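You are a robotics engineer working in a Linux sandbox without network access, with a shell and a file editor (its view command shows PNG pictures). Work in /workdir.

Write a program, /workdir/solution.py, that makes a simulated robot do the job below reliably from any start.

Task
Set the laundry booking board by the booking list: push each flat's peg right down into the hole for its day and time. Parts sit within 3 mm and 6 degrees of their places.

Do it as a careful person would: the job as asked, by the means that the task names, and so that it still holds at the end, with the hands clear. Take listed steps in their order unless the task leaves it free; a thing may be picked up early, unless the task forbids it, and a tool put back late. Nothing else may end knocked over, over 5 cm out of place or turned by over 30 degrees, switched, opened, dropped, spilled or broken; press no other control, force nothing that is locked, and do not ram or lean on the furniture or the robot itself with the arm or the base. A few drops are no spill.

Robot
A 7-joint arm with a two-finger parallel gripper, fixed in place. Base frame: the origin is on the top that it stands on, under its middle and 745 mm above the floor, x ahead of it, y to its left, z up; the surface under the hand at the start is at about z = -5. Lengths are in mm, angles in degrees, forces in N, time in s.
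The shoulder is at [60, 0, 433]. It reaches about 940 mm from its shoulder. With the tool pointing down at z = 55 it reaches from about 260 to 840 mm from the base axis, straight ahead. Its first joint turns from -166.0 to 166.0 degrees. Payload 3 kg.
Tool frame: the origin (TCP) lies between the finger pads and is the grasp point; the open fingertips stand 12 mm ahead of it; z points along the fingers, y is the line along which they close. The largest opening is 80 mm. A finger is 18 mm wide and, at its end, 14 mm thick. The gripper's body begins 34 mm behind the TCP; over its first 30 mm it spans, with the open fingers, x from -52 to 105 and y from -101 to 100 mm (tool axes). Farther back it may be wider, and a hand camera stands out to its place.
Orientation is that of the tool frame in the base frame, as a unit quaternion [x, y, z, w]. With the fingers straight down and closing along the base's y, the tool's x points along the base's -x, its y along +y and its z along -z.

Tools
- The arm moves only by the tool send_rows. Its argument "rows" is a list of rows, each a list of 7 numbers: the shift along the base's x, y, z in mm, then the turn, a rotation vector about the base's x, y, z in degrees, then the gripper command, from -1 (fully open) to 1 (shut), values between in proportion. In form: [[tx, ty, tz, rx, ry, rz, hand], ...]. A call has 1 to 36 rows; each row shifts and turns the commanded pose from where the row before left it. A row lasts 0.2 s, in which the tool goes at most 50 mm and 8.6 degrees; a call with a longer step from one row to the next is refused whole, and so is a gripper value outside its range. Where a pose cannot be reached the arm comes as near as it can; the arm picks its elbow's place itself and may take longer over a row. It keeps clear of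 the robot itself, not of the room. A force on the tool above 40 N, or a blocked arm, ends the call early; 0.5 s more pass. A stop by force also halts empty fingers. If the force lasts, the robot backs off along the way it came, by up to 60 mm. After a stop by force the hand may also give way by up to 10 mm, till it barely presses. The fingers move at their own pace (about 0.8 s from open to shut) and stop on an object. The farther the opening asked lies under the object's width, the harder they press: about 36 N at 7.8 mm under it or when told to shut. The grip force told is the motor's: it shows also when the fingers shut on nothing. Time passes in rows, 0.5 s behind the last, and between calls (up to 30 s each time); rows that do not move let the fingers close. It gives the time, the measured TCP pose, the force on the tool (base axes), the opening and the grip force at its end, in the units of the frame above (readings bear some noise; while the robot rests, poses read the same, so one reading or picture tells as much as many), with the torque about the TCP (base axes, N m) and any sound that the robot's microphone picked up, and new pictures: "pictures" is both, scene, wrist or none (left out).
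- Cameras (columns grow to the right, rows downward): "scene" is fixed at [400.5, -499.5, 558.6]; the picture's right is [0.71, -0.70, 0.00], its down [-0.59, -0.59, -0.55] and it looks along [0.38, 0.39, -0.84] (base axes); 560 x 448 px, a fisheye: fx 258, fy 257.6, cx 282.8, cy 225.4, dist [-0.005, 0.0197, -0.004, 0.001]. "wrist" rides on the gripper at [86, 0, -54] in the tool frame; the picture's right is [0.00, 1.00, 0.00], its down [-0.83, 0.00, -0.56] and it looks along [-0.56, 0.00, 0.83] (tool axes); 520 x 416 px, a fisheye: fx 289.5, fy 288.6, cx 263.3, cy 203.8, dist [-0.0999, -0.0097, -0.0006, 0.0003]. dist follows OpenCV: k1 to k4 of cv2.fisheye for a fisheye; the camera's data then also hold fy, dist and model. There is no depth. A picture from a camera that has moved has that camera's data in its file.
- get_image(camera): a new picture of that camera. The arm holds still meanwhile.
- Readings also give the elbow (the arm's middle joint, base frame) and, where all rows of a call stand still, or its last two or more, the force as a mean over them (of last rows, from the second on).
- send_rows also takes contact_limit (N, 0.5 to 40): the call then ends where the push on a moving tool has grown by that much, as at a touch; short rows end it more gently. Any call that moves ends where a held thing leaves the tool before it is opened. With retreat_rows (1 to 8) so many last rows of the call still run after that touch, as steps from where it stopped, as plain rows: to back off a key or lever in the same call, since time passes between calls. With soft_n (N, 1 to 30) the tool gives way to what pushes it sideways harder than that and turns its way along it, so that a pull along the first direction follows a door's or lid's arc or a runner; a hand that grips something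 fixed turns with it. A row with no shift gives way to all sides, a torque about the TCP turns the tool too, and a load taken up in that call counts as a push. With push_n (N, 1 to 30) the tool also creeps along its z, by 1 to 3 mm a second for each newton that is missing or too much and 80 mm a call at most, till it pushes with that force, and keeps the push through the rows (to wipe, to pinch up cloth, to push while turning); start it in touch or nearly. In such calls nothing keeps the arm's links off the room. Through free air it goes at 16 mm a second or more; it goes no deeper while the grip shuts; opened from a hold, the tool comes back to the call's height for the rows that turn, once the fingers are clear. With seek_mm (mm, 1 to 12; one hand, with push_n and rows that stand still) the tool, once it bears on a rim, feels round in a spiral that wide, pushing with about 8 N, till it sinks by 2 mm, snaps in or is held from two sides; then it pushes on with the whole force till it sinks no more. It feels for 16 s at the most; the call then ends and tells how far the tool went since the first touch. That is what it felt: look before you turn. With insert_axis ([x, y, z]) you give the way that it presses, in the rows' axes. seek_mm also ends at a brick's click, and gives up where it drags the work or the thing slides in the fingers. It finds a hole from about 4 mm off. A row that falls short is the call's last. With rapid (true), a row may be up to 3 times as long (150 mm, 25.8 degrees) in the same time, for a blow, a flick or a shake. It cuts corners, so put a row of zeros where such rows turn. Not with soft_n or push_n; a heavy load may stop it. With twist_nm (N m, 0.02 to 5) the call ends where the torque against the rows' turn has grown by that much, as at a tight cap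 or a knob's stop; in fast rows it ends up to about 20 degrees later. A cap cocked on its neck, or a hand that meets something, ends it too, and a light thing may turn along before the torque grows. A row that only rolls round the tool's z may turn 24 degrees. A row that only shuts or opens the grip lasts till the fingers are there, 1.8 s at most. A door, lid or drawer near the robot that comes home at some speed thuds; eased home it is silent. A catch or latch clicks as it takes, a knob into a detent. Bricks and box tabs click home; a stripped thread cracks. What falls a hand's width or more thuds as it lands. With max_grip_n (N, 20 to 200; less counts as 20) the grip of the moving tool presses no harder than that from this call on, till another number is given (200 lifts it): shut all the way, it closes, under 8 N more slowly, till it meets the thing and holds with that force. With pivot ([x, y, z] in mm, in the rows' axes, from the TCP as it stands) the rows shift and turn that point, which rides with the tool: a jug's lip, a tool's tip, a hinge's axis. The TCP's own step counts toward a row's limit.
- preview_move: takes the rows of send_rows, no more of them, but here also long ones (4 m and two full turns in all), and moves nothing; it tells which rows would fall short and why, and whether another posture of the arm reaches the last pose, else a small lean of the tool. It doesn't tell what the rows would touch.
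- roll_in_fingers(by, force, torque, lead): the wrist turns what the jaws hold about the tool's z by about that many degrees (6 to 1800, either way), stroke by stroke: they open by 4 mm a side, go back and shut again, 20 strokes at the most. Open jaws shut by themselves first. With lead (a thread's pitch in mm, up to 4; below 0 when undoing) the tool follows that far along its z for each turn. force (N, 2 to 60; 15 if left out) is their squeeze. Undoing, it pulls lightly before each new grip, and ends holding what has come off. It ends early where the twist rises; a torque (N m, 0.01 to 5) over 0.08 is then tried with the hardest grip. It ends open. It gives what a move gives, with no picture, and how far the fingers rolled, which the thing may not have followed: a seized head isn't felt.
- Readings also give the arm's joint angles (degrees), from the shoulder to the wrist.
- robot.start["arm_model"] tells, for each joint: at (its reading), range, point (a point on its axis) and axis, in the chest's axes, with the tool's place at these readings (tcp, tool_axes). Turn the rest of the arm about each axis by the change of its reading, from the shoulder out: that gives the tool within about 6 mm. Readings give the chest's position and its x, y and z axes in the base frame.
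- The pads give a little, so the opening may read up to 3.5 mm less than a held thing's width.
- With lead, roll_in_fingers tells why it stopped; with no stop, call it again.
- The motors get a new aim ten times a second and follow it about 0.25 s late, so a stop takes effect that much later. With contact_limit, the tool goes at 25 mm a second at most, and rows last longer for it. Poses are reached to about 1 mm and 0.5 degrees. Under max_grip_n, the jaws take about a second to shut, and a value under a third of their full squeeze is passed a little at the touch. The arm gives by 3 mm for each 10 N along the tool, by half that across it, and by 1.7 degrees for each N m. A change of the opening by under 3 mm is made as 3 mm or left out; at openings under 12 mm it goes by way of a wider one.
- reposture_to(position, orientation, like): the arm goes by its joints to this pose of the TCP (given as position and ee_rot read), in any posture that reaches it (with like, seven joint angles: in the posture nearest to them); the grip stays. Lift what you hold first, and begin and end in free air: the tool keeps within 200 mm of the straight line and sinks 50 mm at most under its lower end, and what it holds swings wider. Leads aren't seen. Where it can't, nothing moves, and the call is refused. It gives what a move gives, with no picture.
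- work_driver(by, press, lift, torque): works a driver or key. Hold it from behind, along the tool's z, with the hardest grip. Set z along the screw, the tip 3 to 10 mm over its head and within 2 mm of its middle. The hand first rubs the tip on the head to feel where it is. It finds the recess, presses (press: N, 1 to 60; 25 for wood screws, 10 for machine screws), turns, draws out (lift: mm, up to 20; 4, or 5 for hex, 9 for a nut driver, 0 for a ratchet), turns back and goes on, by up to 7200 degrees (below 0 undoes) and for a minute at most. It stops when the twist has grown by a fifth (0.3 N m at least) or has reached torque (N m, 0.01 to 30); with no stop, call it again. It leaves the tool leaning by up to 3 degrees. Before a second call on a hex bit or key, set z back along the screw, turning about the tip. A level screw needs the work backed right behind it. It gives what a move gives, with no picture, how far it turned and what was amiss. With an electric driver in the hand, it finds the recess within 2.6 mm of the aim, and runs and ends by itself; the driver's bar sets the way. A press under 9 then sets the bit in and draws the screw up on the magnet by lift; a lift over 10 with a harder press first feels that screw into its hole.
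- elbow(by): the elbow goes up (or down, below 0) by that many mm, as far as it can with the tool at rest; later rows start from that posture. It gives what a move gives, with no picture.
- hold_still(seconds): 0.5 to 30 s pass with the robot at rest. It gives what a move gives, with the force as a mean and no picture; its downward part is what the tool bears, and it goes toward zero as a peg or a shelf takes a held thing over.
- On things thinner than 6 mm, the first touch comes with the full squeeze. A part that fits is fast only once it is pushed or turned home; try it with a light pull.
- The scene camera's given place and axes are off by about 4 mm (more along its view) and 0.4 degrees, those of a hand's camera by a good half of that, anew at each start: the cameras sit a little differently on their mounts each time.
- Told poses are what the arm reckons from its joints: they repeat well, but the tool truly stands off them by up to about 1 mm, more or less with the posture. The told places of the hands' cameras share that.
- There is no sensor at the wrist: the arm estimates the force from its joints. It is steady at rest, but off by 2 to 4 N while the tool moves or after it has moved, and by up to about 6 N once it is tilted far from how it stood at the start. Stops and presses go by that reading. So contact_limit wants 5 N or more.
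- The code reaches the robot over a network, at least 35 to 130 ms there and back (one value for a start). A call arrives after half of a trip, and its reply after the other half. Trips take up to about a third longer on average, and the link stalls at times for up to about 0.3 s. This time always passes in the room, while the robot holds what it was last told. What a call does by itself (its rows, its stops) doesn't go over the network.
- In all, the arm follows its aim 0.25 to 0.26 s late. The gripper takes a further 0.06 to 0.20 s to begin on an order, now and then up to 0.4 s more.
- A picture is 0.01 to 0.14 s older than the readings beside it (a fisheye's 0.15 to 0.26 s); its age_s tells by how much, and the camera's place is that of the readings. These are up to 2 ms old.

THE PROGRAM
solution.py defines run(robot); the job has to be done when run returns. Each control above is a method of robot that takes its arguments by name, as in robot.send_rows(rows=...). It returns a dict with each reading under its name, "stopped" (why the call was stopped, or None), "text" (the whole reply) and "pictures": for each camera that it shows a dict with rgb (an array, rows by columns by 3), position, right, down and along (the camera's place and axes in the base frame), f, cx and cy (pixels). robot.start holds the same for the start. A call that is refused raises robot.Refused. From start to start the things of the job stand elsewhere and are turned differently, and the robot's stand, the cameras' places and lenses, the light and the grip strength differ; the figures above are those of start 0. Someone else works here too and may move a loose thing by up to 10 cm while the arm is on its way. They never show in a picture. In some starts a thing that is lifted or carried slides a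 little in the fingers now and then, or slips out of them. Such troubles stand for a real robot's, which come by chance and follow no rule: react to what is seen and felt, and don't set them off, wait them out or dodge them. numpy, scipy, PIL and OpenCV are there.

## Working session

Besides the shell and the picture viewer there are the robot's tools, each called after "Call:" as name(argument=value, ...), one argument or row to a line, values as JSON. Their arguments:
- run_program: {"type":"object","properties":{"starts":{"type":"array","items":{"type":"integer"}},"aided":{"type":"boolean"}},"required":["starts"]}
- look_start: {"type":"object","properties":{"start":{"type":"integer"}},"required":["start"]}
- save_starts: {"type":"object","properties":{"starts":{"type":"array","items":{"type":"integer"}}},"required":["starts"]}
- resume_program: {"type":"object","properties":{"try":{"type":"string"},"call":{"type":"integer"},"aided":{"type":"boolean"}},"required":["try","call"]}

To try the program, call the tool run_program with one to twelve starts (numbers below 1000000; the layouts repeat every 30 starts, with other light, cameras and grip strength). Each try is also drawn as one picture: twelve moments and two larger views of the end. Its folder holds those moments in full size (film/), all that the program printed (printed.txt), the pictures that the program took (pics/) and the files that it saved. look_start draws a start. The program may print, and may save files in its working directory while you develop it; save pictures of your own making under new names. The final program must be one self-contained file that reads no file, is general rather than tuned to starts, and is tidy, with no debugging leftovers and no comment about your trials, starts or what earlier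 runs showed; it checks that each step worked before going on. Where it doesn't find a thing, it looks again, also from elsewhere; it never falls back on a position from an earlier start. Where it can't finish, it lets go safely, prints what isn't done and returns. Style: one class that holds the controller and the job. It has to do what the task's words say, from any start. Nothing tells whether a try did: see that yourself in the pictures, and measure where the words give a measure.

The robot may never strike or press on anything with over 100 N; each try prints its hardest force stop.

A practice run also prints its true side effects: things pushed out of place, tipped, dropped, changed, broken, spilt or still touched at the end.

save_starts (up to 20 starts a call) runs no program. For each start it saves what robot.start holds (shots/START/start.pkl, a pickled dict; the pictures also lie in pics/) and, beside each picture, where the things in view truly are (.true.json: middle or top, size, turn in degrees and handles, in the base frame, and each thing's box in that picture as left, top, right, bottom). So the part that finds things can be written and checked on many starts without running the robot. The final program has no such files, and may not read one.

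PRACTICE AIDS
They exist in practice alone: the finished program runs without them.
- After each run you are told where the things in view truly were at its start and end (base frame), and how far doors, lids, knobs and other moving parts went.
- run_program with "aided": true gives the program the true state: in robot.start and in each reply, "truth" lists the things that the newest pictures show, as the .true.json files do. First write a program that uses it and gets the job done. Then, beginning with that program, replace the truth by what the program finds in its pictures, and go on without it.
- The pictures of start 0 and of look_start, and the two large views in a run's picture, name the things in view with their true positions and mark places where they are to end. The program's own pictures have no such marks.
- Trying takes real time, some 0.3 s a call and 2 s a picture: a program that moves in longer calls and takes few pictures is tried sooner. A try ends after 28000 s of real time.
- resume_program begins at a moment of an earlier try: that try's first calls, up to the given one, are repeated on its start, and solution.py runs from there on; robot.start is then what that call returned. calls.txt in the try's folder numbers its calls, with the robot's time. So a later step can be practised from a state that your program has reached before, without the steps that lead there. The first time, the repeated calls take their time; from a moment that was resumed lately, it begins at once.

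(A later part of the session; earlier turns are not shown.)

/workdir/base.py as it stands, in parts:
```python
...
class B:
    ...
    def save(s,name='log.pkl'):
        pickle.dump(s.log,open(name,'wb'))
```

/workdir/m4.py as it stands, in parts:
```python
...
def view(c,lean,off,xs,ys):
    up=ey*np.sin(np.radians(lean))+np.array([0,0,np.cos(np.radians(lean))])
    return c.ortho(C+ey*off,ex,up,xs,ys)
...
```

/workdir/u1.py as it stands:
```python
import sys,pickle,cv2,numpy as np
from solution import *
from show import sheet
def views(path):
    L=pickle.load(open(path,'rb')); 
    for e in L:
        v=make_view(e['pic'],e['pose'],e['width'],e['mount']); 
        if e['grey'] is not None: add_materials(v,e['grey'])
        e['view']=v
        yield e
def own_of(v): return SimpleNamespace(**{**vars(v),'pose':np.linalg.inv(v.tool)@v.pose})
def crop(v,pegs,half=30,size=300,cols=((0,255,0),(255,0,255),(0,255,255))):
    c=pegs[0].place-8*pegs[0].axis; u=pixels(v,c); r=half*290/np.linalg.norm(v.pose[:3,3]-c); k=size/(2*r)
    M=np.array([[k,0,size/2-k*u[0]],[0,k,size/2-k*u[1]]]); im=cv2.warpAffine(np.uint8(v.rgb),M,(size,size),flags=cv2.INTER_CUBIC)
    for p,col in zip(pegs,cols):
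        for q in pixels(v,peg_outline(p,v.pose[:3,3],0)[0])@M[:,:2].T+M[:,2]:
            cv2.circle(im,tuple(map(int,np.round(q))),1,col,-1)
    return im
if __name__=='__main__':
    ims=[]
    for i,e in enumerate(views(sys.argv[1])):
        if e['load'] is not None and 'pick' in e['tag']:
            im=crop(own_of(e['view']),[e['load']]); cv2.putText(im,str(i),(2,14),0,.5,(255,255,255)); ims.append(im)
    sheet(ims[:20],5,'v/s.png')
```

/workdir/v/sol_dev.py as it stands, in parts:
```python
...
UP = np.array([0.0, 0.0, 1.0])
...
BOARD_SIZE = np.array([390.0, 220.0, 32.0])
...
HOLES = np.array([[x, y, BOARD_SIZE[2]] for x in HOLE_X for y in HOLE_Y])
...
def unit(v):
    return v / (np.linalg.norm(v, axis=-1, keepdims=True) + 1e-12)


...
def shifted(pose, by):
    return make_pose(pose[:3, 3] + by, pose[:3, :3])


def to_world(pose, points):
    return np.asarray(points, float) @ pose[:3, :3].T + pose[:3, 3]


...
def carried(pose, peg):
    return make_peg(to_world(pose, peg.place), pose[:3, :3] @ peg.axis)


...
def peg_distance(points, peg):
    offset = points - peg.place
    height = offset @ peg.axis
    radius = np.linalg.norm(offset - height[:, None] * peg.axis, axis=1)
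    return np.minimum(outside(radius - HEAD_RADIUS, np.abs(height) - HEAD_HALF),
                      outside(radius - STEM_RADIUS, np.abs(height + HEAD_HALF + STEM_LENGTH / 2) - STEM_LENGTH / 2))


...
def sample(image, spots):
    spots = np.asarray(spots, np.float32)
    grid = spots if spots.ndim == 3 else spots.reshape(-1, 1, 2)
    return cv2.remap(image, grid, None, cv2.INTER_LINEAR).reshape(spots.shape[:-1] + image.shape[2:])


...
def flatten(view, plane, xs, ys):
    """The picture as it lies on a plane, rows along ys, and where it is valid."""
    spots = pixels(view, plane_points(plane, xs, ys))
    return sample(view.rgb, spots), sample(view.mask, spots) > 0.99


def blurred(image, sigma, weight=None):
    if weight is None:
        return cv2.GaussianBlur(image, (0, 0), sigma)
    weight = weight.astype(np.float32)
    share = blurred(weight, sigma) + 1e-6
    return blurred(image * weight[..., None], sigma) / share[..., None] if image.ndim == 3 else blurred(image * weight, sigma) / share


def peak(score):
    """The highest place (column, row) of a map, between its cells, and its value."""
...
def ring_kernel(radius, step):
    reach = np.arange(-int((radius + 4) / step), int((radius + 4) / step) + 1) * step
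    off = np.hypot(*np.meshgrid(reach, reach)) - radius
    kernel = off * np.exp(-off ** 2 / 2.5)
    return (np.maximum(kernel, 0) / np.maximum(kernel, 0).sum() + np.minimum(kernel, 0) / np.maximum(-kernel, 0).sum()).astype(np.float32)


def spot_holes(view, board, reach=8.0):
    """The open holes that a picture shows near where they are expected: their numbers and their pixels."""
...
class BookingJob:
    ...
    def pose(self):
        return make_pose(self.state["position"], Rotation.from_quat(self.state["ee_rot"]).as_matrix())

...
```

```bash
cd /workdir && cut -c1-170 runs/013_start41/log.txt | sed -n 1,140p
```

```text
8s p1 find_board -> view  cpu7
18s p2 find_list -> view  cpu2
35s p6 calibrate -> [4: view] z -5.2 mount [ 83.3  -0.3 -54.1] cpu3
35s p6 read_list -> None  cpu0
56s p14 survey -> None 
      green peg[759.9  -9.1  34.8][  0   0 100] q0.96 e67 l277 board[-326.2   -3.1   40. ]
      blue peg[732.3  57.2  34.8][  0   0 100] q0.95 e70 l375 board[-260.2  -31.4   40. ]
      orange peg[287.7 384.5  34.8][  0   0 100] q0.85 e60 l376 board[286.8  43.1  40. ]
      black peg[892.2 -27.4   4.8][   0    0 -100] q0.77 e47 l381 board[-433.9  -82.    10. ]
      red peg[717.6 -58.7  34.8][  0   0 100] q0.91 e61 l278 board[-330.4   62.    40. ]
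      purple peg[383.  375.4   7.8][ 74 -67   0] q0.83 e58 l538 board[212.1 -16.7  13. ]
      white peg[242.9 535.1   7.8][-74  67   0] q0.86 e57 l502 board[423.8 -33.8  13. ]
      brown peg[689.5   6.8  34.8][  0   0 100] q0.83 e49 l342 board[-264.6   34.5   40. ]
      yellow peg[423.2 594.2   4.8][   0    0 -100] q0.85 e60 l533 board[ 335.5 -201.8   10. ]
      pink peg[317.4 570.7  26.8][  0   0 100] q0.82 e56 l397 board[ 395.1 -111.3   32. ]
      missing [] blocks [array([318. , -22.5,  -0. ]), array([-294. ,   -0.7,   -0. ])] cpu29
  go 24 {width=26.0 cost=31.9 gap=3.0 opening=40.0 descent=55.0 tilt=0} hang 0
  88s p15 confirm:brown -> True peg[689.4   6.5  34.8][  0   0 100] q0.85 e64 l97 cpu0
  p16 load [-0.  0.  5.] 0.0 -> [-0.2 -0.3  5. ] 0.0 q0.80 w25.2
 95s p16 pick:brown -> True  cpu1
  p17 load [-0.2 -0.3  5. ] 0.0 -> [-0.2 -0.3  5.1] 0.0 q0.75 w25.2
  106s p17 push_home -> True depth 22.6 cpu0
   108s p18 confirm:brown -> True peg[480.  213.5  36.8][  0   0 100] q0.93 e92 l97 cpu0
108s p18 bring_home:brown -> True  cpu2
  go 24 {width=26.0 cost=30.2 gap=3.0 opening=40.0 descent=55.0 tilt=0} hang 0
  113s p19 confirm:orange -> True peg[288.5 384.1  34.8][  0   0 100] q0.97 e76 l97 cpu0
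  p20 load [0. 0. 5.] 0.0 -> [-1.4 -0.2  5. ] 0.0 q0.64 w25.2
 119s p20 pick:orange -> True  cpu1
  p21 load [-1.4 -0.2  5. ] 0.0 -> [-1.4 -0.2  4.9] 0.0 q0.69 w25.2
  129s p21 push_home -> True depth 22.6 cpu0
   132s p22 confirm:orange -> True peg[550.1 220.3  36.8][  0   0 100] q0.87 e86 l98 cpu0
132s p22 bring_home:orange -> True  cpu2
  go 24 {width=26.0 cost=32.1 gap=3.0 opening=40.0 descent=55.0 tilt=0} hang 0
  137s p23 confirm:green -> True peg[759.9  -9.2  34.8][  0   0 100] q0.98 e77 l97 cpu0
  p24 load [ 0. -0.  5.] 0.0 -> [-0.4 -0.3  5. ] 0.0 q0.91 w25.2
 143s p24 pick:green -> True  cpu1
  p25 load [-0.4 -0.3  5. ] 0.0 -> [-0.4 -0.2  4.8] 0.0 q0.92 w25.2
  153s p25 push_home -> True depth 22.5 cpu0
   155s p26 confirm:green -> True peg[621.4 227.2  36.8][  0   0 100] q0.98 e96 l98 cpu0
155s p26 bring_home:green -> True  cpu2
  go 24 {width=26.0 cost=30.2 gap=3.0 opening=40.0 descent=55.0 tilt=0} hang 0
  161s p27 confirm:red -> True peg[717.8 -59.1  34.8][  0   0 100] q0.98 e77 l97 cpu0
  p28 load [ 0. -0.  5.] 0.0 -> [-0.3 -0.3  5. ] 0.0 q0.87 w25.2
 167s p28 pick:red -> True  cpu1
  p29 load [-0.3 -0.3  5. ] 0.0 -> [-0.3 -0.3  5. ] 0.0 q0.79 w25.2
  178s p29 push_home -> True depth 22.3 cpu0
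   181s p30 confirm:red -> True peg[554.8 291.2  36.8][  0   0 100] q0.98 e96 l98 cpu0
181s p30 bring_home:red -> True  cpu1
  185s p31 confirm:purple -> True peg[383.2 376.4   7.8][ 72 -69   0] q0.95 e82 l150 cpu0
  go 16 {width=26.0 cost=226.5 gap=7.0 opening=40.0 descent=55.0 tilt=0} hang -90
  190s p32 confirm:purple -> True peg[383.2 375.3   7.8][ 73 -69   0] q0.82 e58 l138 cpu0
  p33 load [-0.  0.  6.] -90.0 -> [ 0.7 -0.4  6.1] -90.0 q0.84 w24.8
 196s p33 pick:purple -> True  cpu2
  go 15 {yaw=160.0 lean=90.0 cost=17.4 descent=40.0 tilt=0} 
  p34 load [ 0.7 -0.4  6.1] -90.0 -> [ 0.7 -0.3  5.9] -90.0 q0.80 w24.8
   205s p35 confirm:purple -> True peg[115.8 485.8   7.8][ 94 -35   0] q0.91 e70 l138 cpu0
  208s p36 confirm:purple -> True peg[115.6 486.3   7.8][ 94 -35   0] q0.95 e82 l150 cpu0
  go 3 {width=26.0 cost=136.5 gap=6.2 opening=40.0 descent=55.0 tilt=47} hang -43
  212s p37 confirm:purple -> True peg[115.6 485.4   7.8][ 93 -36   0] q0.96 e86 l152 cpu0
  p38 load [-3.1  0.   8.4] -43.0 -> [-2.5  0.   8.5] -43.0 q0.83 w24.8
 219s p38 pick:purple -> True  cpu2
  go 30 {yaw=40.0 lean=0.0 cost=21.2 descent=40.0 tilt=-43} 
  p39 load [-2.5  0.   8.5] -43.0 -> [-2.6  0.   8.3] -43.0 q0.73 w24.8
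   232s p40 confirm:purple -> True peg[116.  484.6  26.8][  0   0 100] q0.83 e66 l154 cpu0
  go 24 {width=26.0 cost=16.6 gap=7.0 opening=40.0 descent=55.0 tilt=0} hang 0
  236s p41 confirm:purple -> True peg[115.7 484.8  26.8][  0   0 100] q0.79 e72 l132 cpu0
  p42 load [-0. -0.  5.] 0.0 -> [-1.4 -0.2  4.9] 0.0 q0.71 w25.2
 243s p42 pick:purple -> True  cpu1
  p43 load [-1.4 -0.2  4.9] 0.0 -> [-1.4 -0.2  4.8] 0.0 q0.88 w25.2
  255s p43 push_home -> True depth 22.0 cpu0
   258s p44 confirm:purple -> True peg[616.9 156.6  36.8][  0   0 100] q0.98 e92 l98 cpu0
258s p44 bring_home:purple -> True  cpu6
  go 24 {width=26.0 cost=30.0 gap=3.0 opening=40.0 descent=55.0 tilt=0} hang 0
  262s p45 confirm:blue -> True peg[731.6  57.7  34.8][  0   0 100] q0.92 e70 l97 cpu0
  p46 load [0. 0. 5.] 0.0 -> [-1.1 -0.1  5. ] 0.0 q0.88 w25.2
 269s p46 pick:blue -> True  cpu1
  p47 load [-1.1 -0.1  5. ] 0.0 -> [-1.1 -0.1  4.9] 0.0 q0.85 w25.2
    ! send_rows {'contact_limit': 8.0} stopped in row 11: the force on the tool changed by as much  [451.7 317.   61.1] [-0.3 -1.1  2.8] 25.2
     ! send_rows {'push_n': 10.0, 'seek_mm': 5} stopped in row 8: it sank and bears again, or is held from t [450.6 315.8  41.6] [ 1.1 -1.3  2.7] 25.2
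  284s p47 push_home -> True depth 22.1 cpu0
   286s p48 confirm:blue -> True peg[450.8 316.3  36.8][  0   0 100] q0.97 e95 l97 cpu0
286s p48 bring_home:blue -> True  cpu2
  go 15 {width=26.0 cost=20.2 gap=7.0 opening=40.0 descent=55.0 tilt=0} hang 0
  292s p49 confirm:pink -> True peg[316.4 571.6  26.8][  0   0 100] q0.88 e77 l120 cpu0
  p50 load [0. 0. 5.] 0.0 -> [ 0.3 -0.2  5. ] 0.0 q0.85 w25.2
 298s p50 pick:pink -> True  cpu1
    ! reposture_to {} the held thing left the tool; the commanded pose is now the  [451.4 397.4  98.3] [-0.1 -1.8  1.1] 0.0
  go 29 None 
  p50 load [ 0.3 -0.2  5. ] 0.0 -> LOST w0.0
300s p50 bring_home:pink -> False  cpu1
318s p58 survey -> None 
      red peg[554.7 291.7  36.8][  0   0 100] q0.91 e83 l281 board[ 30.5 -76.1  42. ]
      green peg[621.  227.7  36.8][  0   0 100] q0.93 e82 l188 board[-61.6 -76.4  42. ]
      brown peg[479.7 214.5  36.8][  0   0 100] q0.87 e80 l283 board[30.6 31.5 42. ]
      orange peg[550.6 221.1  36.8][  0   0 100] q0.84 e79 l280 board[-15.7 -22.6  42. ]
      blue peg[450.6 316.8  36.8][  0   0 100] q0.81 e70 l351 board[122.7 -21.7  42. ]
      purple peg[616.7 157.1  36.8][  0   0 100] q0.85 e68 l318 board[-107.7  -22.7   42. ]
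      white peg[242.6 536.    7.8][-72  69   0] q0.88 e65 l406 board[424.6 -34.2  13. ]
      yellow peg[422.4 594.7   4.8][   0    0 -100] q0.88 e64 l395 board[ 336.4 -201.6   10. ]
      black peg[892.8 -27.4   4.8][   0    0 -100] q0.81 e53 l386 board[-434.3  -82.5   10. ]
      pink peg[428.8 342.9  39.8][-100   10    0] q0.82 e67 l593 board[156.6 -25.3  45. ]
      missing [] blocks [array([-293.6,   -1.3,   -0. ]), array([318.5, -23.4,  -0. ])] cpu32
  351s p59 confirm:yellow -> True peg[420.8 594.5   4.8][   0    0 -100] q0.97 e75 l132 cpu0
  go 6 {width=16.0 cost=257.4 gap=3.0 opening=30.0 descent=55.0 tilt=45} hang -135
  355s p60 confirm:yellow -> True peg[421.2 594.9   4.8][   0    0 -100] q0.91 e63 l121 cpu0
  p61 load [-19.1   0.   19.1] -135.0 -> [-19.5   0.1  19.1] -135.0 q0.59 w15.8
 361s p61 pick:yellow -> True  cpu1
  go 32 {yaw=60.0 lean=100.0 cost=29.3 descent=40.0 tilt=-35} 
  p62 load [-19.5   0.1  19.1] -135.0 -> [-25.7   0.   23.6] -134.5 q0.44 w15.8
   374s p63 confirm:yellow -> False None cpu0
374s p63 bring_home:yellow -> False  cpu3
393s p71 survey -> None 
      blue peg[450.8 316.9  36.8][  0   0 100] q0.90 e87 l381 board[122.7 -21.9  42. ]
      purple peg[616.7 156.5  36.8][  0   0 100] q0.92 e85 l283 board[-108.1  -22.2   42. ]
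      green peg[620.9 227.3  36.8][  0   0 100] q0.94 e84 l186 board[-61.9 -76.   42. ]
      orange peg[550.5 220.5  36.8][  0   0 100] q0.84 e81 l279 board[-16.  -22.1  42. ]
      red peg[554.7 291.6  36.8][  0   0 100] q0.95 e75 l237 board[ 30.5 -76.1  42. ]
      yellow peg[115.4 498.4   7.8][-51 -86   0] q0.93 e70 l532 board[489.8  81.3  13. ]
      white peg[242.6 536.1   7.8][-73  69   0] q0.88 e66 l544 board[424.8 -34.3  13. ]
      brown peg[479.5 214.   36.8][  0   0 100] q0.79 e65 l337 board[30.4 32.  42. ]
      pink peg[429.7 343.3  39.8][-100   10    0] q0.78 e54 l576 board[156.1 -26.2  45. ]
      black peg[892.1 -27.2   4.8][   0    0 -100] q0.79 e50 l386 board[-433.7  -82.1   10. ]
      missing [] blocks [array([-293.5,   -1.5,   -0. ]), array([318.6, -22.8,  -0. ])] cpu26
  421s p72 confirm:white -> True peg[242.  535.1   7.8][-73  68   0] q0.98 e86 l150 cpu0
  go 11 {width=26.0 cost=148.9 gap=6.1 opening=40.0 descent=55.0 tilt=-32} hang 58
  429s p73 confirm:white -> True peg[243.1 533.9   7.8][-73  68   0] q0.84 e76 l127 cpu0
  p74 load [0.8 0.  8.9] 58.0 -> [ 0.2 -0.3  8.8] 58.0 q0.92 w24.8
 436s p74 pick:white -> True  cpu2
  go 19 {yaw=20.0 lean=0.0 cost=34.2 descent=40.0 tilt=58} 
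  p75 load [ 0.2 -0.3  8.8] 58.0 -> [ 0.2 -0.3  8.8] 58.0 q0.98 w24.8
   449s p76 confirm:white -> True peg[199.2 571.3  26.8][  0   0 100] q0.99 e68 l82 cpu0
  go 40 {width=26.0 cost=19.6 gap=7.0 opening=40.0 descent=55.0 tilt=0} hang 0
  454s p77 confirm:white -> True peg[199.7 570.8  26.8][  0   0 100] q0.81 e74 l132 cpu0
  p78 load [ 0. -0.  5.] 0.0 -> [-0.7 -0.2  4.9] 0.0 q0.81 w25.2
 460s p78 pick:white -> True  cpu1
  p79 load [-0.7 -0.2  4.9] 0.0 -> [-0.7 -0.2  5.1] 0.0 q0.74 w25.2
  go 40 {yaw=280.0 lean=0.0 cost=28.9 descent=40.0 tilt=0} 
  p80 load [-0.7 -0.2  5.1] 0.0 -> [-0.7 -0.1  4.8] 0.0 q0.74 w25.2
   473s p81 confirm:white -> True peg[200.7 570.3  26.8][  0   0 100] q0.81 e75 l132 cpu0
473s p81 bring_home:white -> False  cpu4
```

```bash
cd /workdir && cut -c1-170 runs/013_start41/log.txt | sed -n 141,260p | grep -v "^      [a-z]* peg"; cat show.py; python show.py runs/013_start41/log.pkl "61 62 78 79" 4 2>&1 | tail -3
```

```text
 496s p90 find_list -> view  cpu3
496s p90 survey -> None 
      missing [] blocks [array([-293.3,   -1.1,   -0. ]), array([318.4, -22.8,  -0. ])] cpu29
  526s p91 confirm:black -> True peg[891.4 -26.7   4.8][   0    0 -100] q0.94 e72 l132 cpu0
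  go 10 {width=16.0 cost=252.2 gap=4.2 opening=30.0 descent=55.0 tilt=45} hang -135
  530s p92 confirm:black -> True peg[890.8 -25.7   4.8][   0    0 -100] q0.85 e55 l122 cpu0
  p93 load [-22.6   0.   22.6] -135.0 -> [-23.5  -0.5  22.6] -135.0 q0.55 w15.8
 536s p93 pick:black -> True  cpu1
  go 5 {yaw=300.0 lean=100.0 cost=33.4 descent=40.0 tilt=-35} 
  p94 load [-23.5  -0.5  22.6] -135.0 -> [-23.5  -0.7  22.6] -135.0 q0.56 w15.8
   547s p95 confirm:black -> True peg[ 658.5 -164.9    7.8][-50  87   0] q0.85 e54 l120 cpu0
  551s p96 confirm:black -> True peg[ 659.2 -164.7    7.8][-49  87   0] q0.94 e81 l150 cpu0
  go 6 {width=26.0 cost=142.0 gap=6.3 opening=40.0 descent=55.0 tilt=-25} hang 65
  556s p97 confirm:black -> True peg[ 659.9 -166.3    7.8][-49  87   0] q0.80 e73 l132 cpu0
  p98 load [-0.2 -0.   8.9] 65.0 -> [-1.1 -0.3  8.9] 65.0 q0.86 w24.8
 563s p98 pick:black -> True  cpu2
  go 10 {yaw=80.0 lean=0.0 cost=20.8 descent=40.0 tilt=65} 
  p99 load [-1.1 -0.3  8.9] 65.0 -> [-1.1 -0.4  9.1] 65.0 q0.81 w24.8
   573s p100 confirm:black -> True peg[ 591.6 -101.4   26.8][  0   0 100] q0.85 e58 l85 cpu0
  go 40 {width=26.0 cost=17.9 gap=7.0 opening=40.0 descent=55.0 tilt=0} hang 0
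  578s p101 confirm:black -> True peg[ 592.8 -102.2   26.8][  0   0 100] q0.76 e68 l132 cpu0
  p102 load [0. 0. 5.] 0.0 -> [-0.  -0.1  5. ] 0.0 q0.78 w25.2
 585s p102 pick:black -> True  cpu1
  p103 load [-0.  -0.1  5. ] 0.0 -> [-0.  -0.1  5.1] 0.0 q0.83 w25.2
  596s p103 push_home -> True depth 22.4 cpu0
   599s p104 confirm:black -> True peg[446.9 245.2  36.8][  0   0 100] q0.87 e85 l97 cpu0
599s p104 bring_home:black -> True  cpu6
  603s p105 confirm:pink -> True peg[429.8 342.7  39.8][-99  10   0] q0.88 e72 l150 cpu0
  go 4 {width=26.0 cost=207.2 gap=1.5 opening=40.0 descent=55.0 tilt=-25} hang 65
  608s p106 confirm:pink -> True peg[431.2 342.4  39.8][-100    9    0] q0.85 e78 l128 cpu0
 608s p106 pick:pink -> False  cpu2
608s p106 bring_home:pink -> False  cpu2
  612s p107 confirm:yellow -> True peg[115.8 497.1   7.8][-51 -86   0] q0.97 e85 l150 cpu0
  go 16 {width=26.0 cost=142.0 gap=6.3 opening=40.0 descent=55.0 tilt=-25} hang 65
  616s p108 confirm:yellow -> True peg[116.9 497.8   7.8][-51 -86   0] q0.83 e76 l132 cpu0
  p109 load [-0.2  0.   8.9] 65.0 -> [-1.1 -0.3  8.9] 65.0 q0.88 w24.8
 623s p109 pick:yellow -> True  cpu2
  go 21 {yaw=340.0 lean=0.0 cost=17.4 descent=40.0 tilt=65} 
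  p110 load [-1.1 -0.3  8.9] 65.0 -> [-1.1 -0.2  9.2] 65.0 q0.96 w24.8
   634s p111 confirm:yellow -> True peg[116.4 486.1  26.8][  0   0 100] q0.98 e70 l86 cpu0
  636s p112 confirm:yellow -> True peg[116.6 486.6  26.8][  0   0 100] q0.99 e68 l82 cpu0
  go 23 {width=26.0 cost=16.2 gap=7.0 opening=40.0 descent=55.0 tilt=0} hang 0
  639s p113 confirm:yellow -> True peg[116.3 486.9  26.8][  0   0 100] q0.85 e80 l132 cpu0
  p114 load [0. 0. 5.] 0.0 -> [ 0.8 -0.3  5.1] 0.0 q0.80 w24.8
 646s p114 pick:yellow -> True  cpu1
  p115 load [ 0.8 -0.3  5.1] 0.0 -> [ 0.8 -0.1  5.3] 0.0 q0.86 w24.8
  go 16 {yaw=200.0 lean=0.0 cost=18.2 descent=40.0 tilt=0} 
  p116 load [ 0.8 -0.1  5.3] 0.0 -> [ 0.8 -0.3  5.4] 0.0 q0.79 w24.8
   660s p117 confirm:yellow -> True peg[ 592.1 -100.4   26.8][  0   0 100] q0.87 e82 l132 cpu0
660s p117 bring_home:yellow -> False  cpu5
 684s p126 find_list -> view  cpu3
684s p126 survey -> None 
      missing [] blocks [array([-292.7,   -1.8,   -0. ]), array([317.8, -22.5,  -0. ])] cpu26
  711s p127 confirm:white -> True peg[200.8 570.2  26.8][  0   0 100] q0.99 e68 l82 cpu0
  go 23 {width=26.0 cost=16.2 gap=7.0 opening=40.0 descent=55.0 tilt=0} hang 0
  715s p128 confirm:white -> True peg[200.2 570.5  26.8][  0   0 100] q0.79 e72 l132 cpu0
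  p129 load [ 0. -0.  5.] 0.0 -> [-0.7 -0.3  5. ] 0.0 q0.66 w25.2
 722s p129 pick:white -> True  cpu1
  p130 load [-0.7 -0.3  5. ] 0.0 -> [-0.7 -0.3  5.1] 0.0 q0.62 w25.2
  734s p130 push_home -> True depth 22.0 cpu0
   736s p131 confirm:white -> True peg[380.7 309.9  36.8][  0   0 100] q0.52 e51 l97 cpu0
736s p131 bring_home:white -> True  cpu2
  740s p132 confirm:yellow -> True peg[592.4 -99.5  26.8][  0   0 100] q0.96 e74 l96 cpu0
  go 7 {width=26.0 cost=13.9 gap=7.0 opening=40.0 descent=55.0 tilt=0} hang 0
  744s p133 confirm:yellow -> True peg[ 592.8 -100.7   26.8][  0   0 100] q0.86 e80 l132 cpu0
  p134 load [0. 0. 5.] 0.0 -> [-1.4 -0.4  5. ] 0.0 q0.78 w25.2
 751s p134 pick:yellow -> True  cpu1
  p135 load [-1.4 -0.4  5. ] 0.0 -> [-1.4 -0.4  4.7] 0.0 q0.82 w25.2
  760s p135 push_home -> True depth 22.0 cpu0
   762s p136 confirm:yellow -> True peg[579.4 117.9  36.8][  0   0 100] q0.92 e91 l98 cpu0
762s p136 bring_home:yellow -> True  cpu2
  766s p137 confirm:pink -> True peg[430.  343.5  39.8][-100   10    0] q0.88 e72 l150 cpu0
  go 7 {width=26.0 cost=234.1 gap=5.3 opening=40.0 descent=55.0 tilt=0} hang -90
  772s p138 confirm:pink -> True peg[430.5 343.   39.8][-100   10    0] q0.82 e58 l138 cpu0
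  p139 load [4. 0. 6.] -90.0 -> [ 4.6 -0.1  6. ] -90.0 q0.84 w24.8
 778s p139 pick:pink -> True  cpu3
  go 28 {yaw=40.0 lean=90.0 cost=19.4 descent=40.0 tilt=0} 
  p140 load [ 4.6 -0.1  6. ] -90.0 -> [4.6 0.  5.9] -90.0 q0.85 w24.8
   787s p141 confirm:pink -> True peg[157.6 528.    7.8][-78 -62   0] q0.91 e71 l138 cpu0
  789s p142 confirm:pink -> True peg[157.9 528.2   7.8][-78 -63   0] q0.99 e88 l150 cpu0
  go 17 {width=26.0 cost=145.1 gap=6.1 opening=40.0 descent=55.0 tilt=-32} hang 58
  796s p143 confirm:pink -> True peg[158.2 529.    7.8][-78 -62   0] q0.80 e71 l127 cpu0
  p144 load [ 0.8 -0.   8.9] 58.0 -> [ 1.2 -0.3  8.9] 58.0 q0.97 w24.8
 803s p144 pick:pink -> True  cpu2
  REFUSED reposture_to it found no way there; nothing moved
  REFUSED reposture_to it found no way there; nothing moved
  go 39 {yaw=20.0 lean=0.0 cost=22.7 descent=40.0 tilt=58} 
  p145 load [ 1.2 -0.3  8.9] 58.0 -> [ 1.2 -0.3  9. ] 58.0 q0.93 w24.8
   816s p146 confirm:pink -> True peg[157.8 527.9  26.8][  0   0 100] q0.97 e66 l82 cpu0
  819s p147 confirm:pink -> True peg[157.8 528.1  26.8][  0   0 100] q0.99 e68 l82 cpu0
  go 15 {width=26.0 cost=16.5 gap=7.0 opening=40.0 descent=55.0 tilt=0} hang 0
  823s p148 confirm:pink -> True peg[157.9 528.2  26.8][  0   0 100] q0.81 e74 l132 cpu0
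  p149 load [0. 0. 5.] 0.0 -> [-0.5 -0.2  4.9] 0.0 q0.82 w25.2
 829s p149 pick:pink -> True  cpu1
  p150 load [-0.5 -0.2  4.9] 0.0 -> [-0.5 -0.2  4.8] 0.0 q0.88 w25.2
    ! send_rows {'contact_limit': 8.0} stopped in row 12: the force on the tool changed by as much  [455.9 387.1  60.4] [-1.3 -0.4  0.5] 25.2
     ! send_rows {'push_n': 10.0, 'seek_mm': 5} stopped in row 8: it sank and bears again, or is held from t [454.5 387.1  41.1] [ 0.8 -3.   1.4] 25.2
  843s p150 push_home -> True depth 22.5 cpu0
   846s p151 confirm:pink -> True peg[455.4 386.8  36.8][  0   0 100] q0.78 e77 l97 cpu0
846s p151 bring_home:pink -> True  cpu9
import sys,pickle,cv2,numpy as np
def sheet(ims,cols,name,scale=1):
    ims=[cv2.resize(i,None,fx=scale,fy=scale,interpolation=cv2.INTER_CUBIC) if scale!=1 else i for i in ims]
    h=max(i.shape[0] for i in ims);w=max(i.shape[1] for i in ims)
    rows=(len(ims)+cols-1)//cols
    S=np.zeros((rows*h,cols*w,3),np.uint8)
    for k,i in enumerate(ims):
        S[k//cols*h:k//cols*h+i.shape[0],k%cols*w:k%cols*w+i.shape[1]]=i if i.ndim==3 else i[...,None]
    cv2.imwrite(name,S[:,:,::-1])
if __name__=='__main__':
    L=pickle.load(open(sys.argv[1],'rb'))
    idx=eval(sys.argv[2]) if len(sys.argv)>2 else range(len(L))
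    cols=int(sys.argv[3]) if len(sys.argv)>3 else 3
    ims=[]
    for i in idx:
        im=L[i]['pic']['rgb'].copy(); cv2.putText(im,f"{i} {L[i].get('tag','')}",(5,20),0,0.6,(255,255,0),2); ims.append(im)
    sheet(ims,cols,'v/s.png',float(sys.argv[4]) if len(sys.argv)>4 else 1)
    61 62 78 79
       ^^
SyntaxError: invalid syntax
```

```bash
cd /workdir && python show.py runs/013_start41/log.pkl "[60,61,62,78,114,129]" 3
```

```text
(no output)
```

View /workdir/v/s.png

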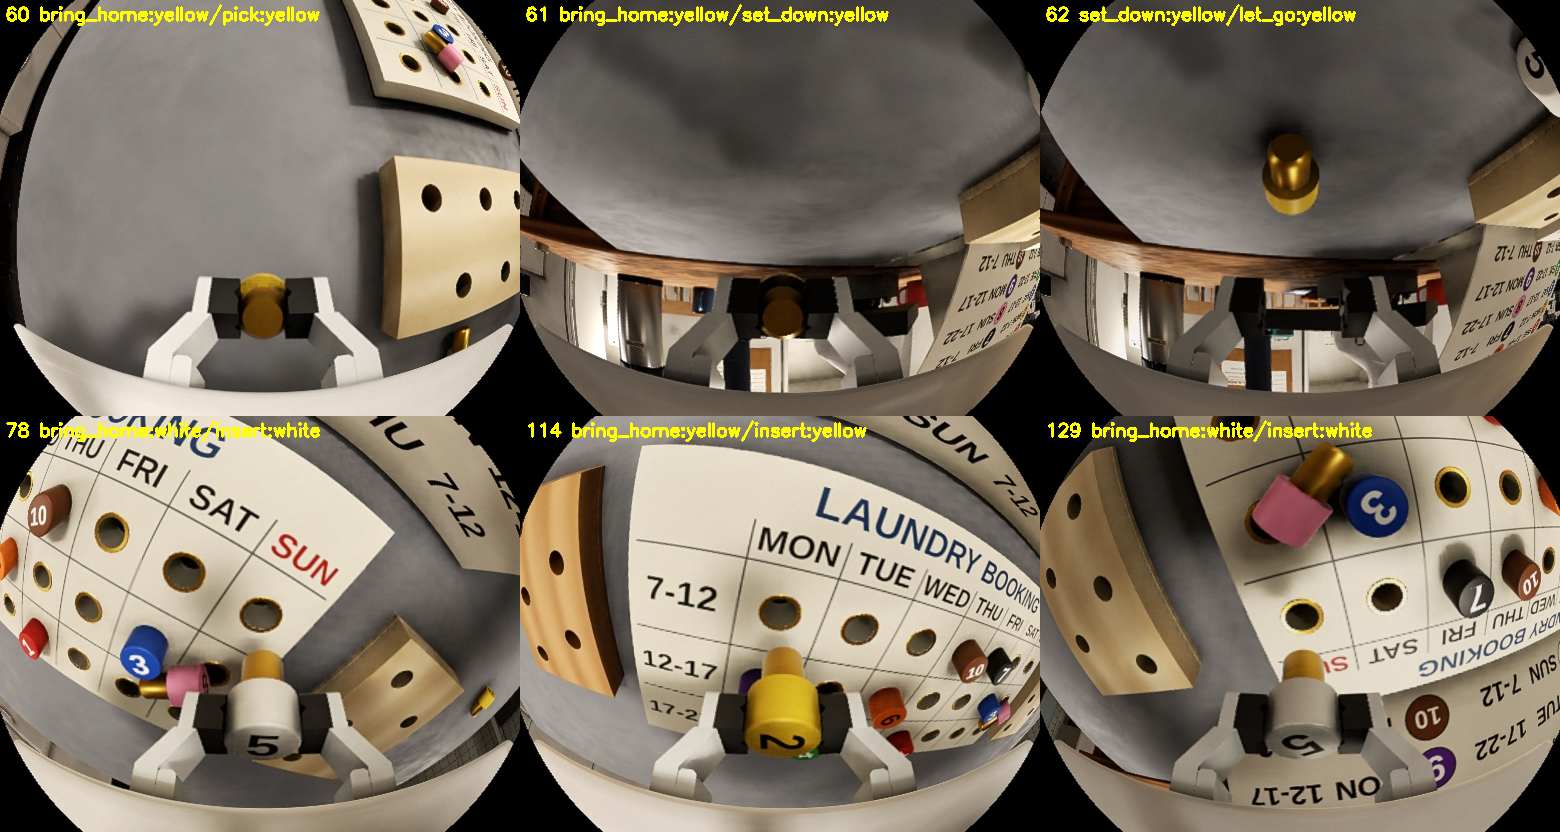

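```bash
cd /workdir && cat > u9.py <<'E'
from u1 import *
import glob
np.set_printoptions(precision=2,suppress=True,linewidth=200)
def scores(view, board, reach=5):
    step, plane = 0.5, shifted(board, BOARD_SIZE[2] * UP)
    xs, ys = np.arange(-140, 200, step), np.arange(-108, 64, step)
    image, valid = flatten(view, plane, xs, ys)
    image = image / (cv2.dilate(blurred(image, 3), np.ones((61, 61), np.uint8)) + 5)
    bore = cv2.filter2D(image[..., 0], -1, ring_kernel(8.3, step))
    score = bore + cv2.filter2D(image[..., 2], -1, ring_kernel(11.5, step))
    out={}; span=int(reach/step)
    for number, (x, y, _) in enumerate(HOLES):
        column, row = int(round((x - xs[0]) / step)), int(round((y - ys[0]) / step))
        place, value = peak(score[row - span:row + span + 1, column - span:column + span + 1])
        at = np.int32(np.round(place + [column - span, row - span]))
        window = np.s_[max(at[1] - 26, 0):at[1] + 27, max(at[0] - 26, 0):at[0] + 27]
        point = to_world(plane, [x + (place[0] - span) * step, y + (place[1] - span) * step, 0])
        if valid[window].all(): out[number]=(value,bore[at[1],at[0]],unit(view.pose[:3, 3] - point)[2],*((place-span)*step))
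    return out,image
H=dict(red=11,yellow=0,blue=16,green=5,white=18,orange=7,black=12,pink=20,purple=1,brown=9)
if __name__=='__main__':
  for p in sys.argv[1:]:
    R=[]
    for i,e in enumerate(views(p)):
        if 'insert' in e['tag'].split('/')[-1]:
            s,_=scores(e['view'],e['board']); f=e['tag'].split(':')[-1]
            n=len(spot_holes(e['view'],e['board'],5)[0])
            print(p[5:16],i,f,n,np.array(s.get(H[f],0)))
E
python u9.py runs/013_start{41,34,46}/log.pkl
```

```text
013_start41 16 brown 8 [ 1.08  0.62  0.83 -1.97  0.32]
013_start41 20 orange 6 [ 1.1   0.66  0.83 -0.91  0.19]
013_start41 24 green 7 [ 1.1   0.77  0.83 -1.37 -0.76]
013_start41 28 red 10 [ 1.12  0.64  0.84 -0.89  0.24]
013_start41 42 purple 6 [ 1.08  0.64  0.83 -0.03 -0.38]
013_start41 46 blue 8 [1.07 0.71 0.83 0.56 0.6 ]
013_start41 78 white 6 [ 0.82  0.09  0.83 -1.38 -0.29]
013_start41 102 black 8 [ 1.06  0.73  0.83 -1.26  0.63]
013_start41 114 yellow 1 [ 0.86  0.17  0.84 -1.94  0.2 ]
013_start41 129 white 3 [ 1.09  0.7   0.83 -0.12  0.82]
013_start41 134 yellow 7 [ 1.07  0.65  0.83 -0.52 -0.41]
013_start41 149 pink 4 [ 0.93  0.22  0.83 -0.93  0.75]
013_start34 17 orange 17 [1.05 0.77 0.83 0.52 0.56]
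013_start34 21 blue 8 [ 0.71  0.25  0.91  0.6  -0.56]
013_start34 25 purple 9 [ 0.88  0.76  0.83  0.4  -0.22]
013_start34 29 green 6 [0.76 0.35 0.84 0.07 0.43]
013_start34 33 yellow 4 [1.03 0.51 0.83 1.2  0.47]
013_start34 37 red 7 [ 1.1   0.49  0.83 -0.08  0.04]
013_start34 41 white 5 [ 0.92  0.43  0.9   0.6  -0.28]
013_start34 55 pink 5 [ 0.88  0.18  0.83  0.35 -0.34]
013_start34 79 brown 9 [1.05 0.76 0.83 0.76 0.39]
013_start46 16 orange 9 [ 0.88  0.34  0.83  0.49 -0.31]
013_start46 20 blue 9 [0.89 0.29 0.82 0.71 0.1 ]
013_start46 24 pink 7 [ 0.93  0.3   0.82  0.23 -0.22]
013_start46 32 white 4 [1.14 0.56 0.82 0.22 0.02]
013_start46 36 red 9 [0.87 0.31 0.82 0.28 0.27]
013_start46 40 black 7 [ 0.89  0.31  0.83  0.2  -0.31]
013_start46 45 brown 0 0
013_start46 50 purple 3 [0.85 0.36 0.83 0.98 0.21]
013_start46 54 yellow 7 [0.95 0.76 0.83 0.51 0.55]
013_start46 68 green 5 [ 0.98  0.46  0.83 -0.51 -0.05]
013_start46 73 brown 6 [ 0.92  0.44  0.83  0.2  -0.24]
```

```bash
cd /workdir && cat > u10.py <<'E'
from u9 import *
from multiprocessing import Pool
def job(p):
    R=[]
    for i,e in enumerate(views(p)):
        if e['board'] is None or e['grey'] is None or not e['pegs']: continue
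        s,image=scores(e['view'],e['board'],3); v=e['view']
        for n,val in s.items():
            if val[2]<0.45: continue
            h=to_world(e['board'],HOLES[n]); ray=h+np.arange(0,80,3)[:,None]*unit(v.pose[:3,3]-h)
            pegs=list(e['pegs'].values())+([carried(e['pose'],e['load'])] if e['load'] is not None else [])
            occ=any(np.linalg.norm(q.place-h-10*UP)<4 for q in pegs); d=min(peg_distance(ray,q).min() for q in pegs)
            if not occ and d<14: continue
            if not occ and e['tag'].endswith('pick:'+e['tag'].split(':')[-1]) and e['load'] is not None and 0: continue
            c=(HOLES[n,:2]+val[3:5]-[-140,-108])/0.5; a=np.radians(np.arange(0,360,15)); u=np.c_[np.cos(a),np.sin(a)]
            b=blurred(image[...,2],1.0); out=sample(b,c+u*13.5*2); inn=sample(b,c+u*9.8*2)
            R.append((occ,np.linalg.norm(v.pose[:3,3]-h),*val[:3],np.percentile(out-inn,20),np.percentile(out,15),i,n,int(p.split('start')[1].split('/')[0])))
    return R
if __name__=='__main__':
    R=np.array(sum(Pool(6).map(job,sys.argv[1:]),[]),float); np.save('v/holes.npy',R)
E
nproc; python u10.py runs/013_start*/log.pkl runs/012_start*/log.pkl && python - <<'E'
import numpy as np
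np.set_printoptions(precision=2,suppress=True,linewidth=200)
R=np.load('v/holes.npy')
for lo,hi in ((0,200),(200,320),(320,2000)):
  for occ in (0,1):
    A=R[(R[:,0]==occ)&(R[:,1]>lo)&(R[:,1]<hi)]
    print(lo,occ,len(A),'old',((A[:,2]>.42)&(A[:,3]>.18)).mean().round(3),[((A[:,2]>.42)&(A[:,5]>t)).mean().round(3) for t in (.1,.15,.2,.25)])
    for k in (2,3,5,6): print('   ',k,np.percentile(A[:,k],[0,1,5,50,95,99,100]))
E
python show.py runs/013_start46/log.pkl "[45,73]" 2
```

```text
2
Still running in the background as job /tmp/bash_jobs.1000/1af2627319d1 (pid 4271).
```

View /workdir/v/s.png

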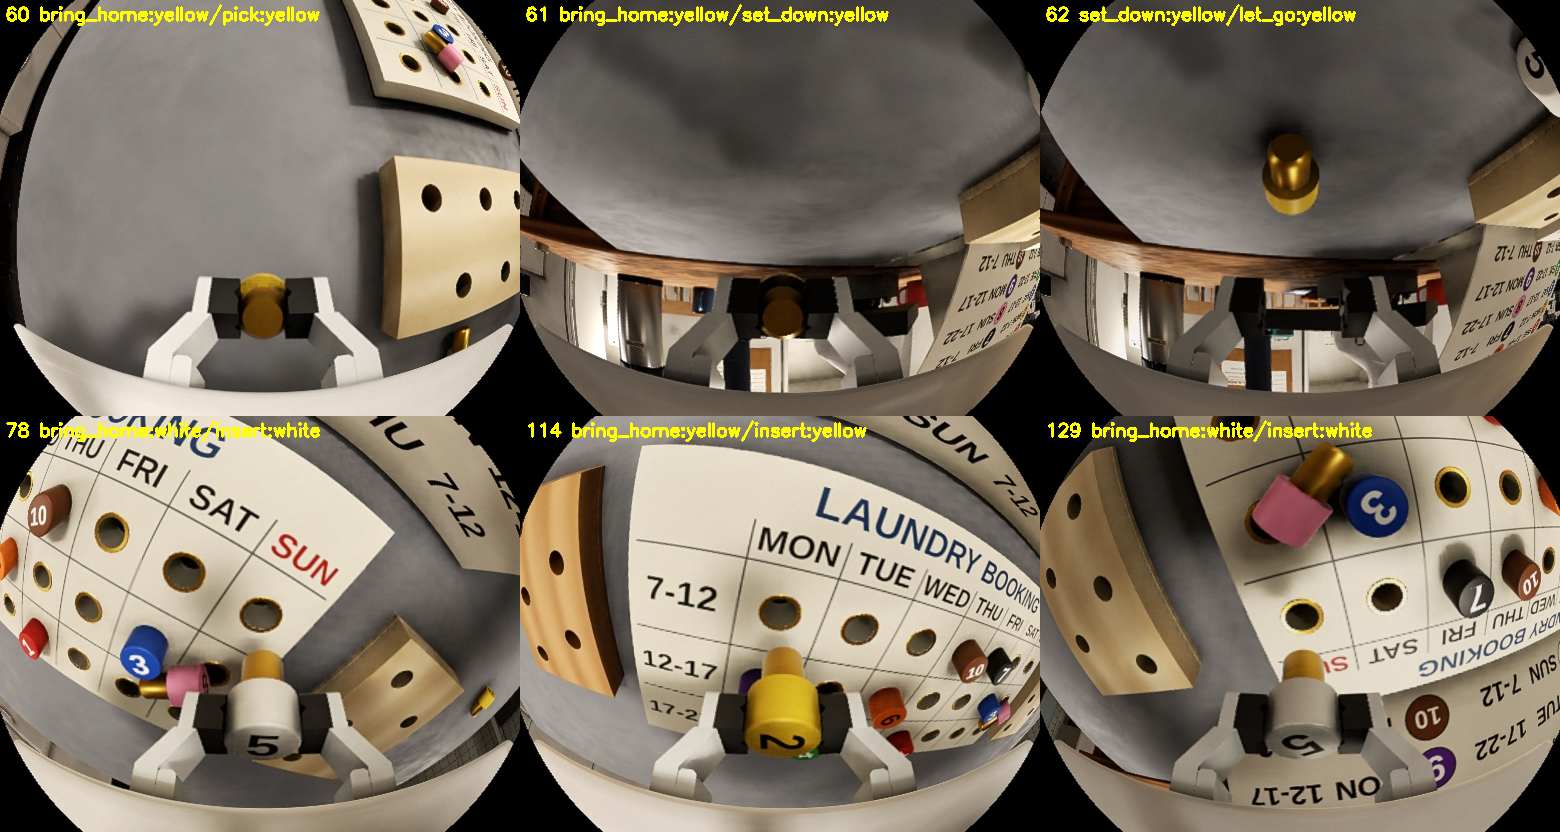

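```bash
cd /workdir && ps aux --sort=-%cpu | head -8 | cut -c1-150; free -g; kill -- -$(cat /tmp/bash_jobs.1000/1af2627319d1/pid); sed -i 's/Pool(6).map(job,sys.argv\[1:\])/list(map(job,sys.argv[1:]))/' u10.py; export OMP_NUM_THREADS=1 OPENBLAS_NUM_THREADS=1; time python u10.py runs/013_start{41,34,46,33}/log.pkl
```

```text
USER       PID %CPU %MEM    VSZ   RSS TTY      STAT START   TIME COMMAND
root        52  3.9  0.0      0     0 ?        S    06:28   9:27 [kswapd0]
root         1  0.4  0.3  66512 14028 ?        S<Ll 06:28   0:59 /process_api --firecracker-init --addr 0.0.0.0:2024 --max-ws-buffer-size 32768 --bloc
root      4320  0.3  0.0      0     0 ?        I    10:29   0:00 [kdamond.0]
               total        used        free      shared  buff/cache   available
Mem:               3           3           0           0           0           0
Swap:              0           0           0
real	1m16.375s
user	1m11.892s
sys	0m5.515s
```

```bash
cd /workdir && sed -i "s/        e\['view'\]=v/        e={**e,'view':v}/" u1.py && python - <<'E'
import numpy as np
np.set_printoptions(precision=2,suppress=True,linewidth=200)
R=np.load('v/holes.npy')
for lo,hi in ((0,200),(200,320),(320,2000)):
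  for occ in (0,1):
    A=R[(R[:,0]==occ)&(R[:,1]>lo)&(R[:,1]<hi)]
    print(lo,occ,len(A),'old',((A[:,2]>.42)&(A[:,3]>.18)).mean().round(3),[((A[:,2]>.42)&(A[:,5]>t)).mean().round(3) for t in (.1,.15,.2,.25)])
    for k in (2,3,5,6): print('   ',k,np.percentile(A[:,k],[0,1,5,50,95,99,100]))
E
python show.py runs/013_start46/log.pkl "[45,73]" 2
```

```text
0 0 409 old 0.993 [np.float64(0.868), np.float64(0.856), np.float64(0.831), np.float64(0.804)]
    2 [0.67 0.71 0.81 1.07 1.26 1.3  1.31]
    3 [0.08 0.2  0.24 0.53 0.79 0.84 0.89]
    5 [-0.26 -0.12 -0.04  0.53  0.78  0.8   0.86]
    6 [0.26 0.35 0.49 0.91 0.96 0.96 0.97]
0 1 156 old 0.0 [np.float64(0.0), np.float64(0.0), np.float64(0.0), np.float64(0.0)]
    2 [-0.02 -0.    0.06  0.22  0.34  0.37  0.38]
    3 [-0.08 -0.07 -0.03  0.07  0.22  0.27  0.28]
    5 [-0.4  -0.28 -0.11  0.01  0.07  0.1   0.17]
    6 [0.02 0.02 0.04 0.16 0.52 0.6  0.66]
200 0 181 old 0.917 [np.float64(0.851), np.float64(0.823), np.float64(0.785), np.float64(0.746)]
    2 [-0.09 -0.06  0.56  0.86  1.05  1.14  1.17]
    3 [-0.06 -0.05  0.15  0.42  0.68  0.73  0.75]
    5 [-0.13 -0.08 -0.03  0.43  0.62  0.67  0.73]
    6 [0.06 0.07 0.57 0.89 0.95 0.96 0.96]
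200 1 62 old 0.0 [np.float64(0.0), np.float64(0.0), np.float64(0.0), np.float64(0.0)]
    2 [-0.08 -0.06  0.02  0.27  0.36  0.38  0.41]
    3 [-0.06 -0.05 -0.02  0.06  0.16  0.19  0.22]
    5 [-0.29 -0.29 -0.12  0.01  0.08  0.13  0.15]
    6 [0.02 0.02 0.03 0.15 0.47 0.52 0.52]
320 0 397 old 0.99 [np.float64(0.937), np.float64(0.864), np.float64(0.811), np.float64(0.753)]
    2 [0.12 0.53 0.61 0.83 0.96 0.99 1.  ]
    3 [0.02 0.19 0.24 0.45 0.6  0.63 0.66]
    5 [-0.06  0.05  0.09  0.41  0.6   0.64  0.68]
    6 [0.27 0.54 0.81 0.9  0.93 0.93 0.94]
320 1 278 old 0.004 [np.float64(0.022), np.float64(0.022), np.float64(0.014), np.float64(0.007)]
    2 [-0.06 -0.03  0.07  0.26  0.39  0.44  0.46]
    3 [-0.06 -0.05 -0.03  0.1   0.22  0.26  0.28]
    5 [-0.46 -0.23 -0.14  0.02  0.16  0.23  0.29]
    6 [0.03 0.04 0.08 0.32 0.64 0.74 0.86]
```

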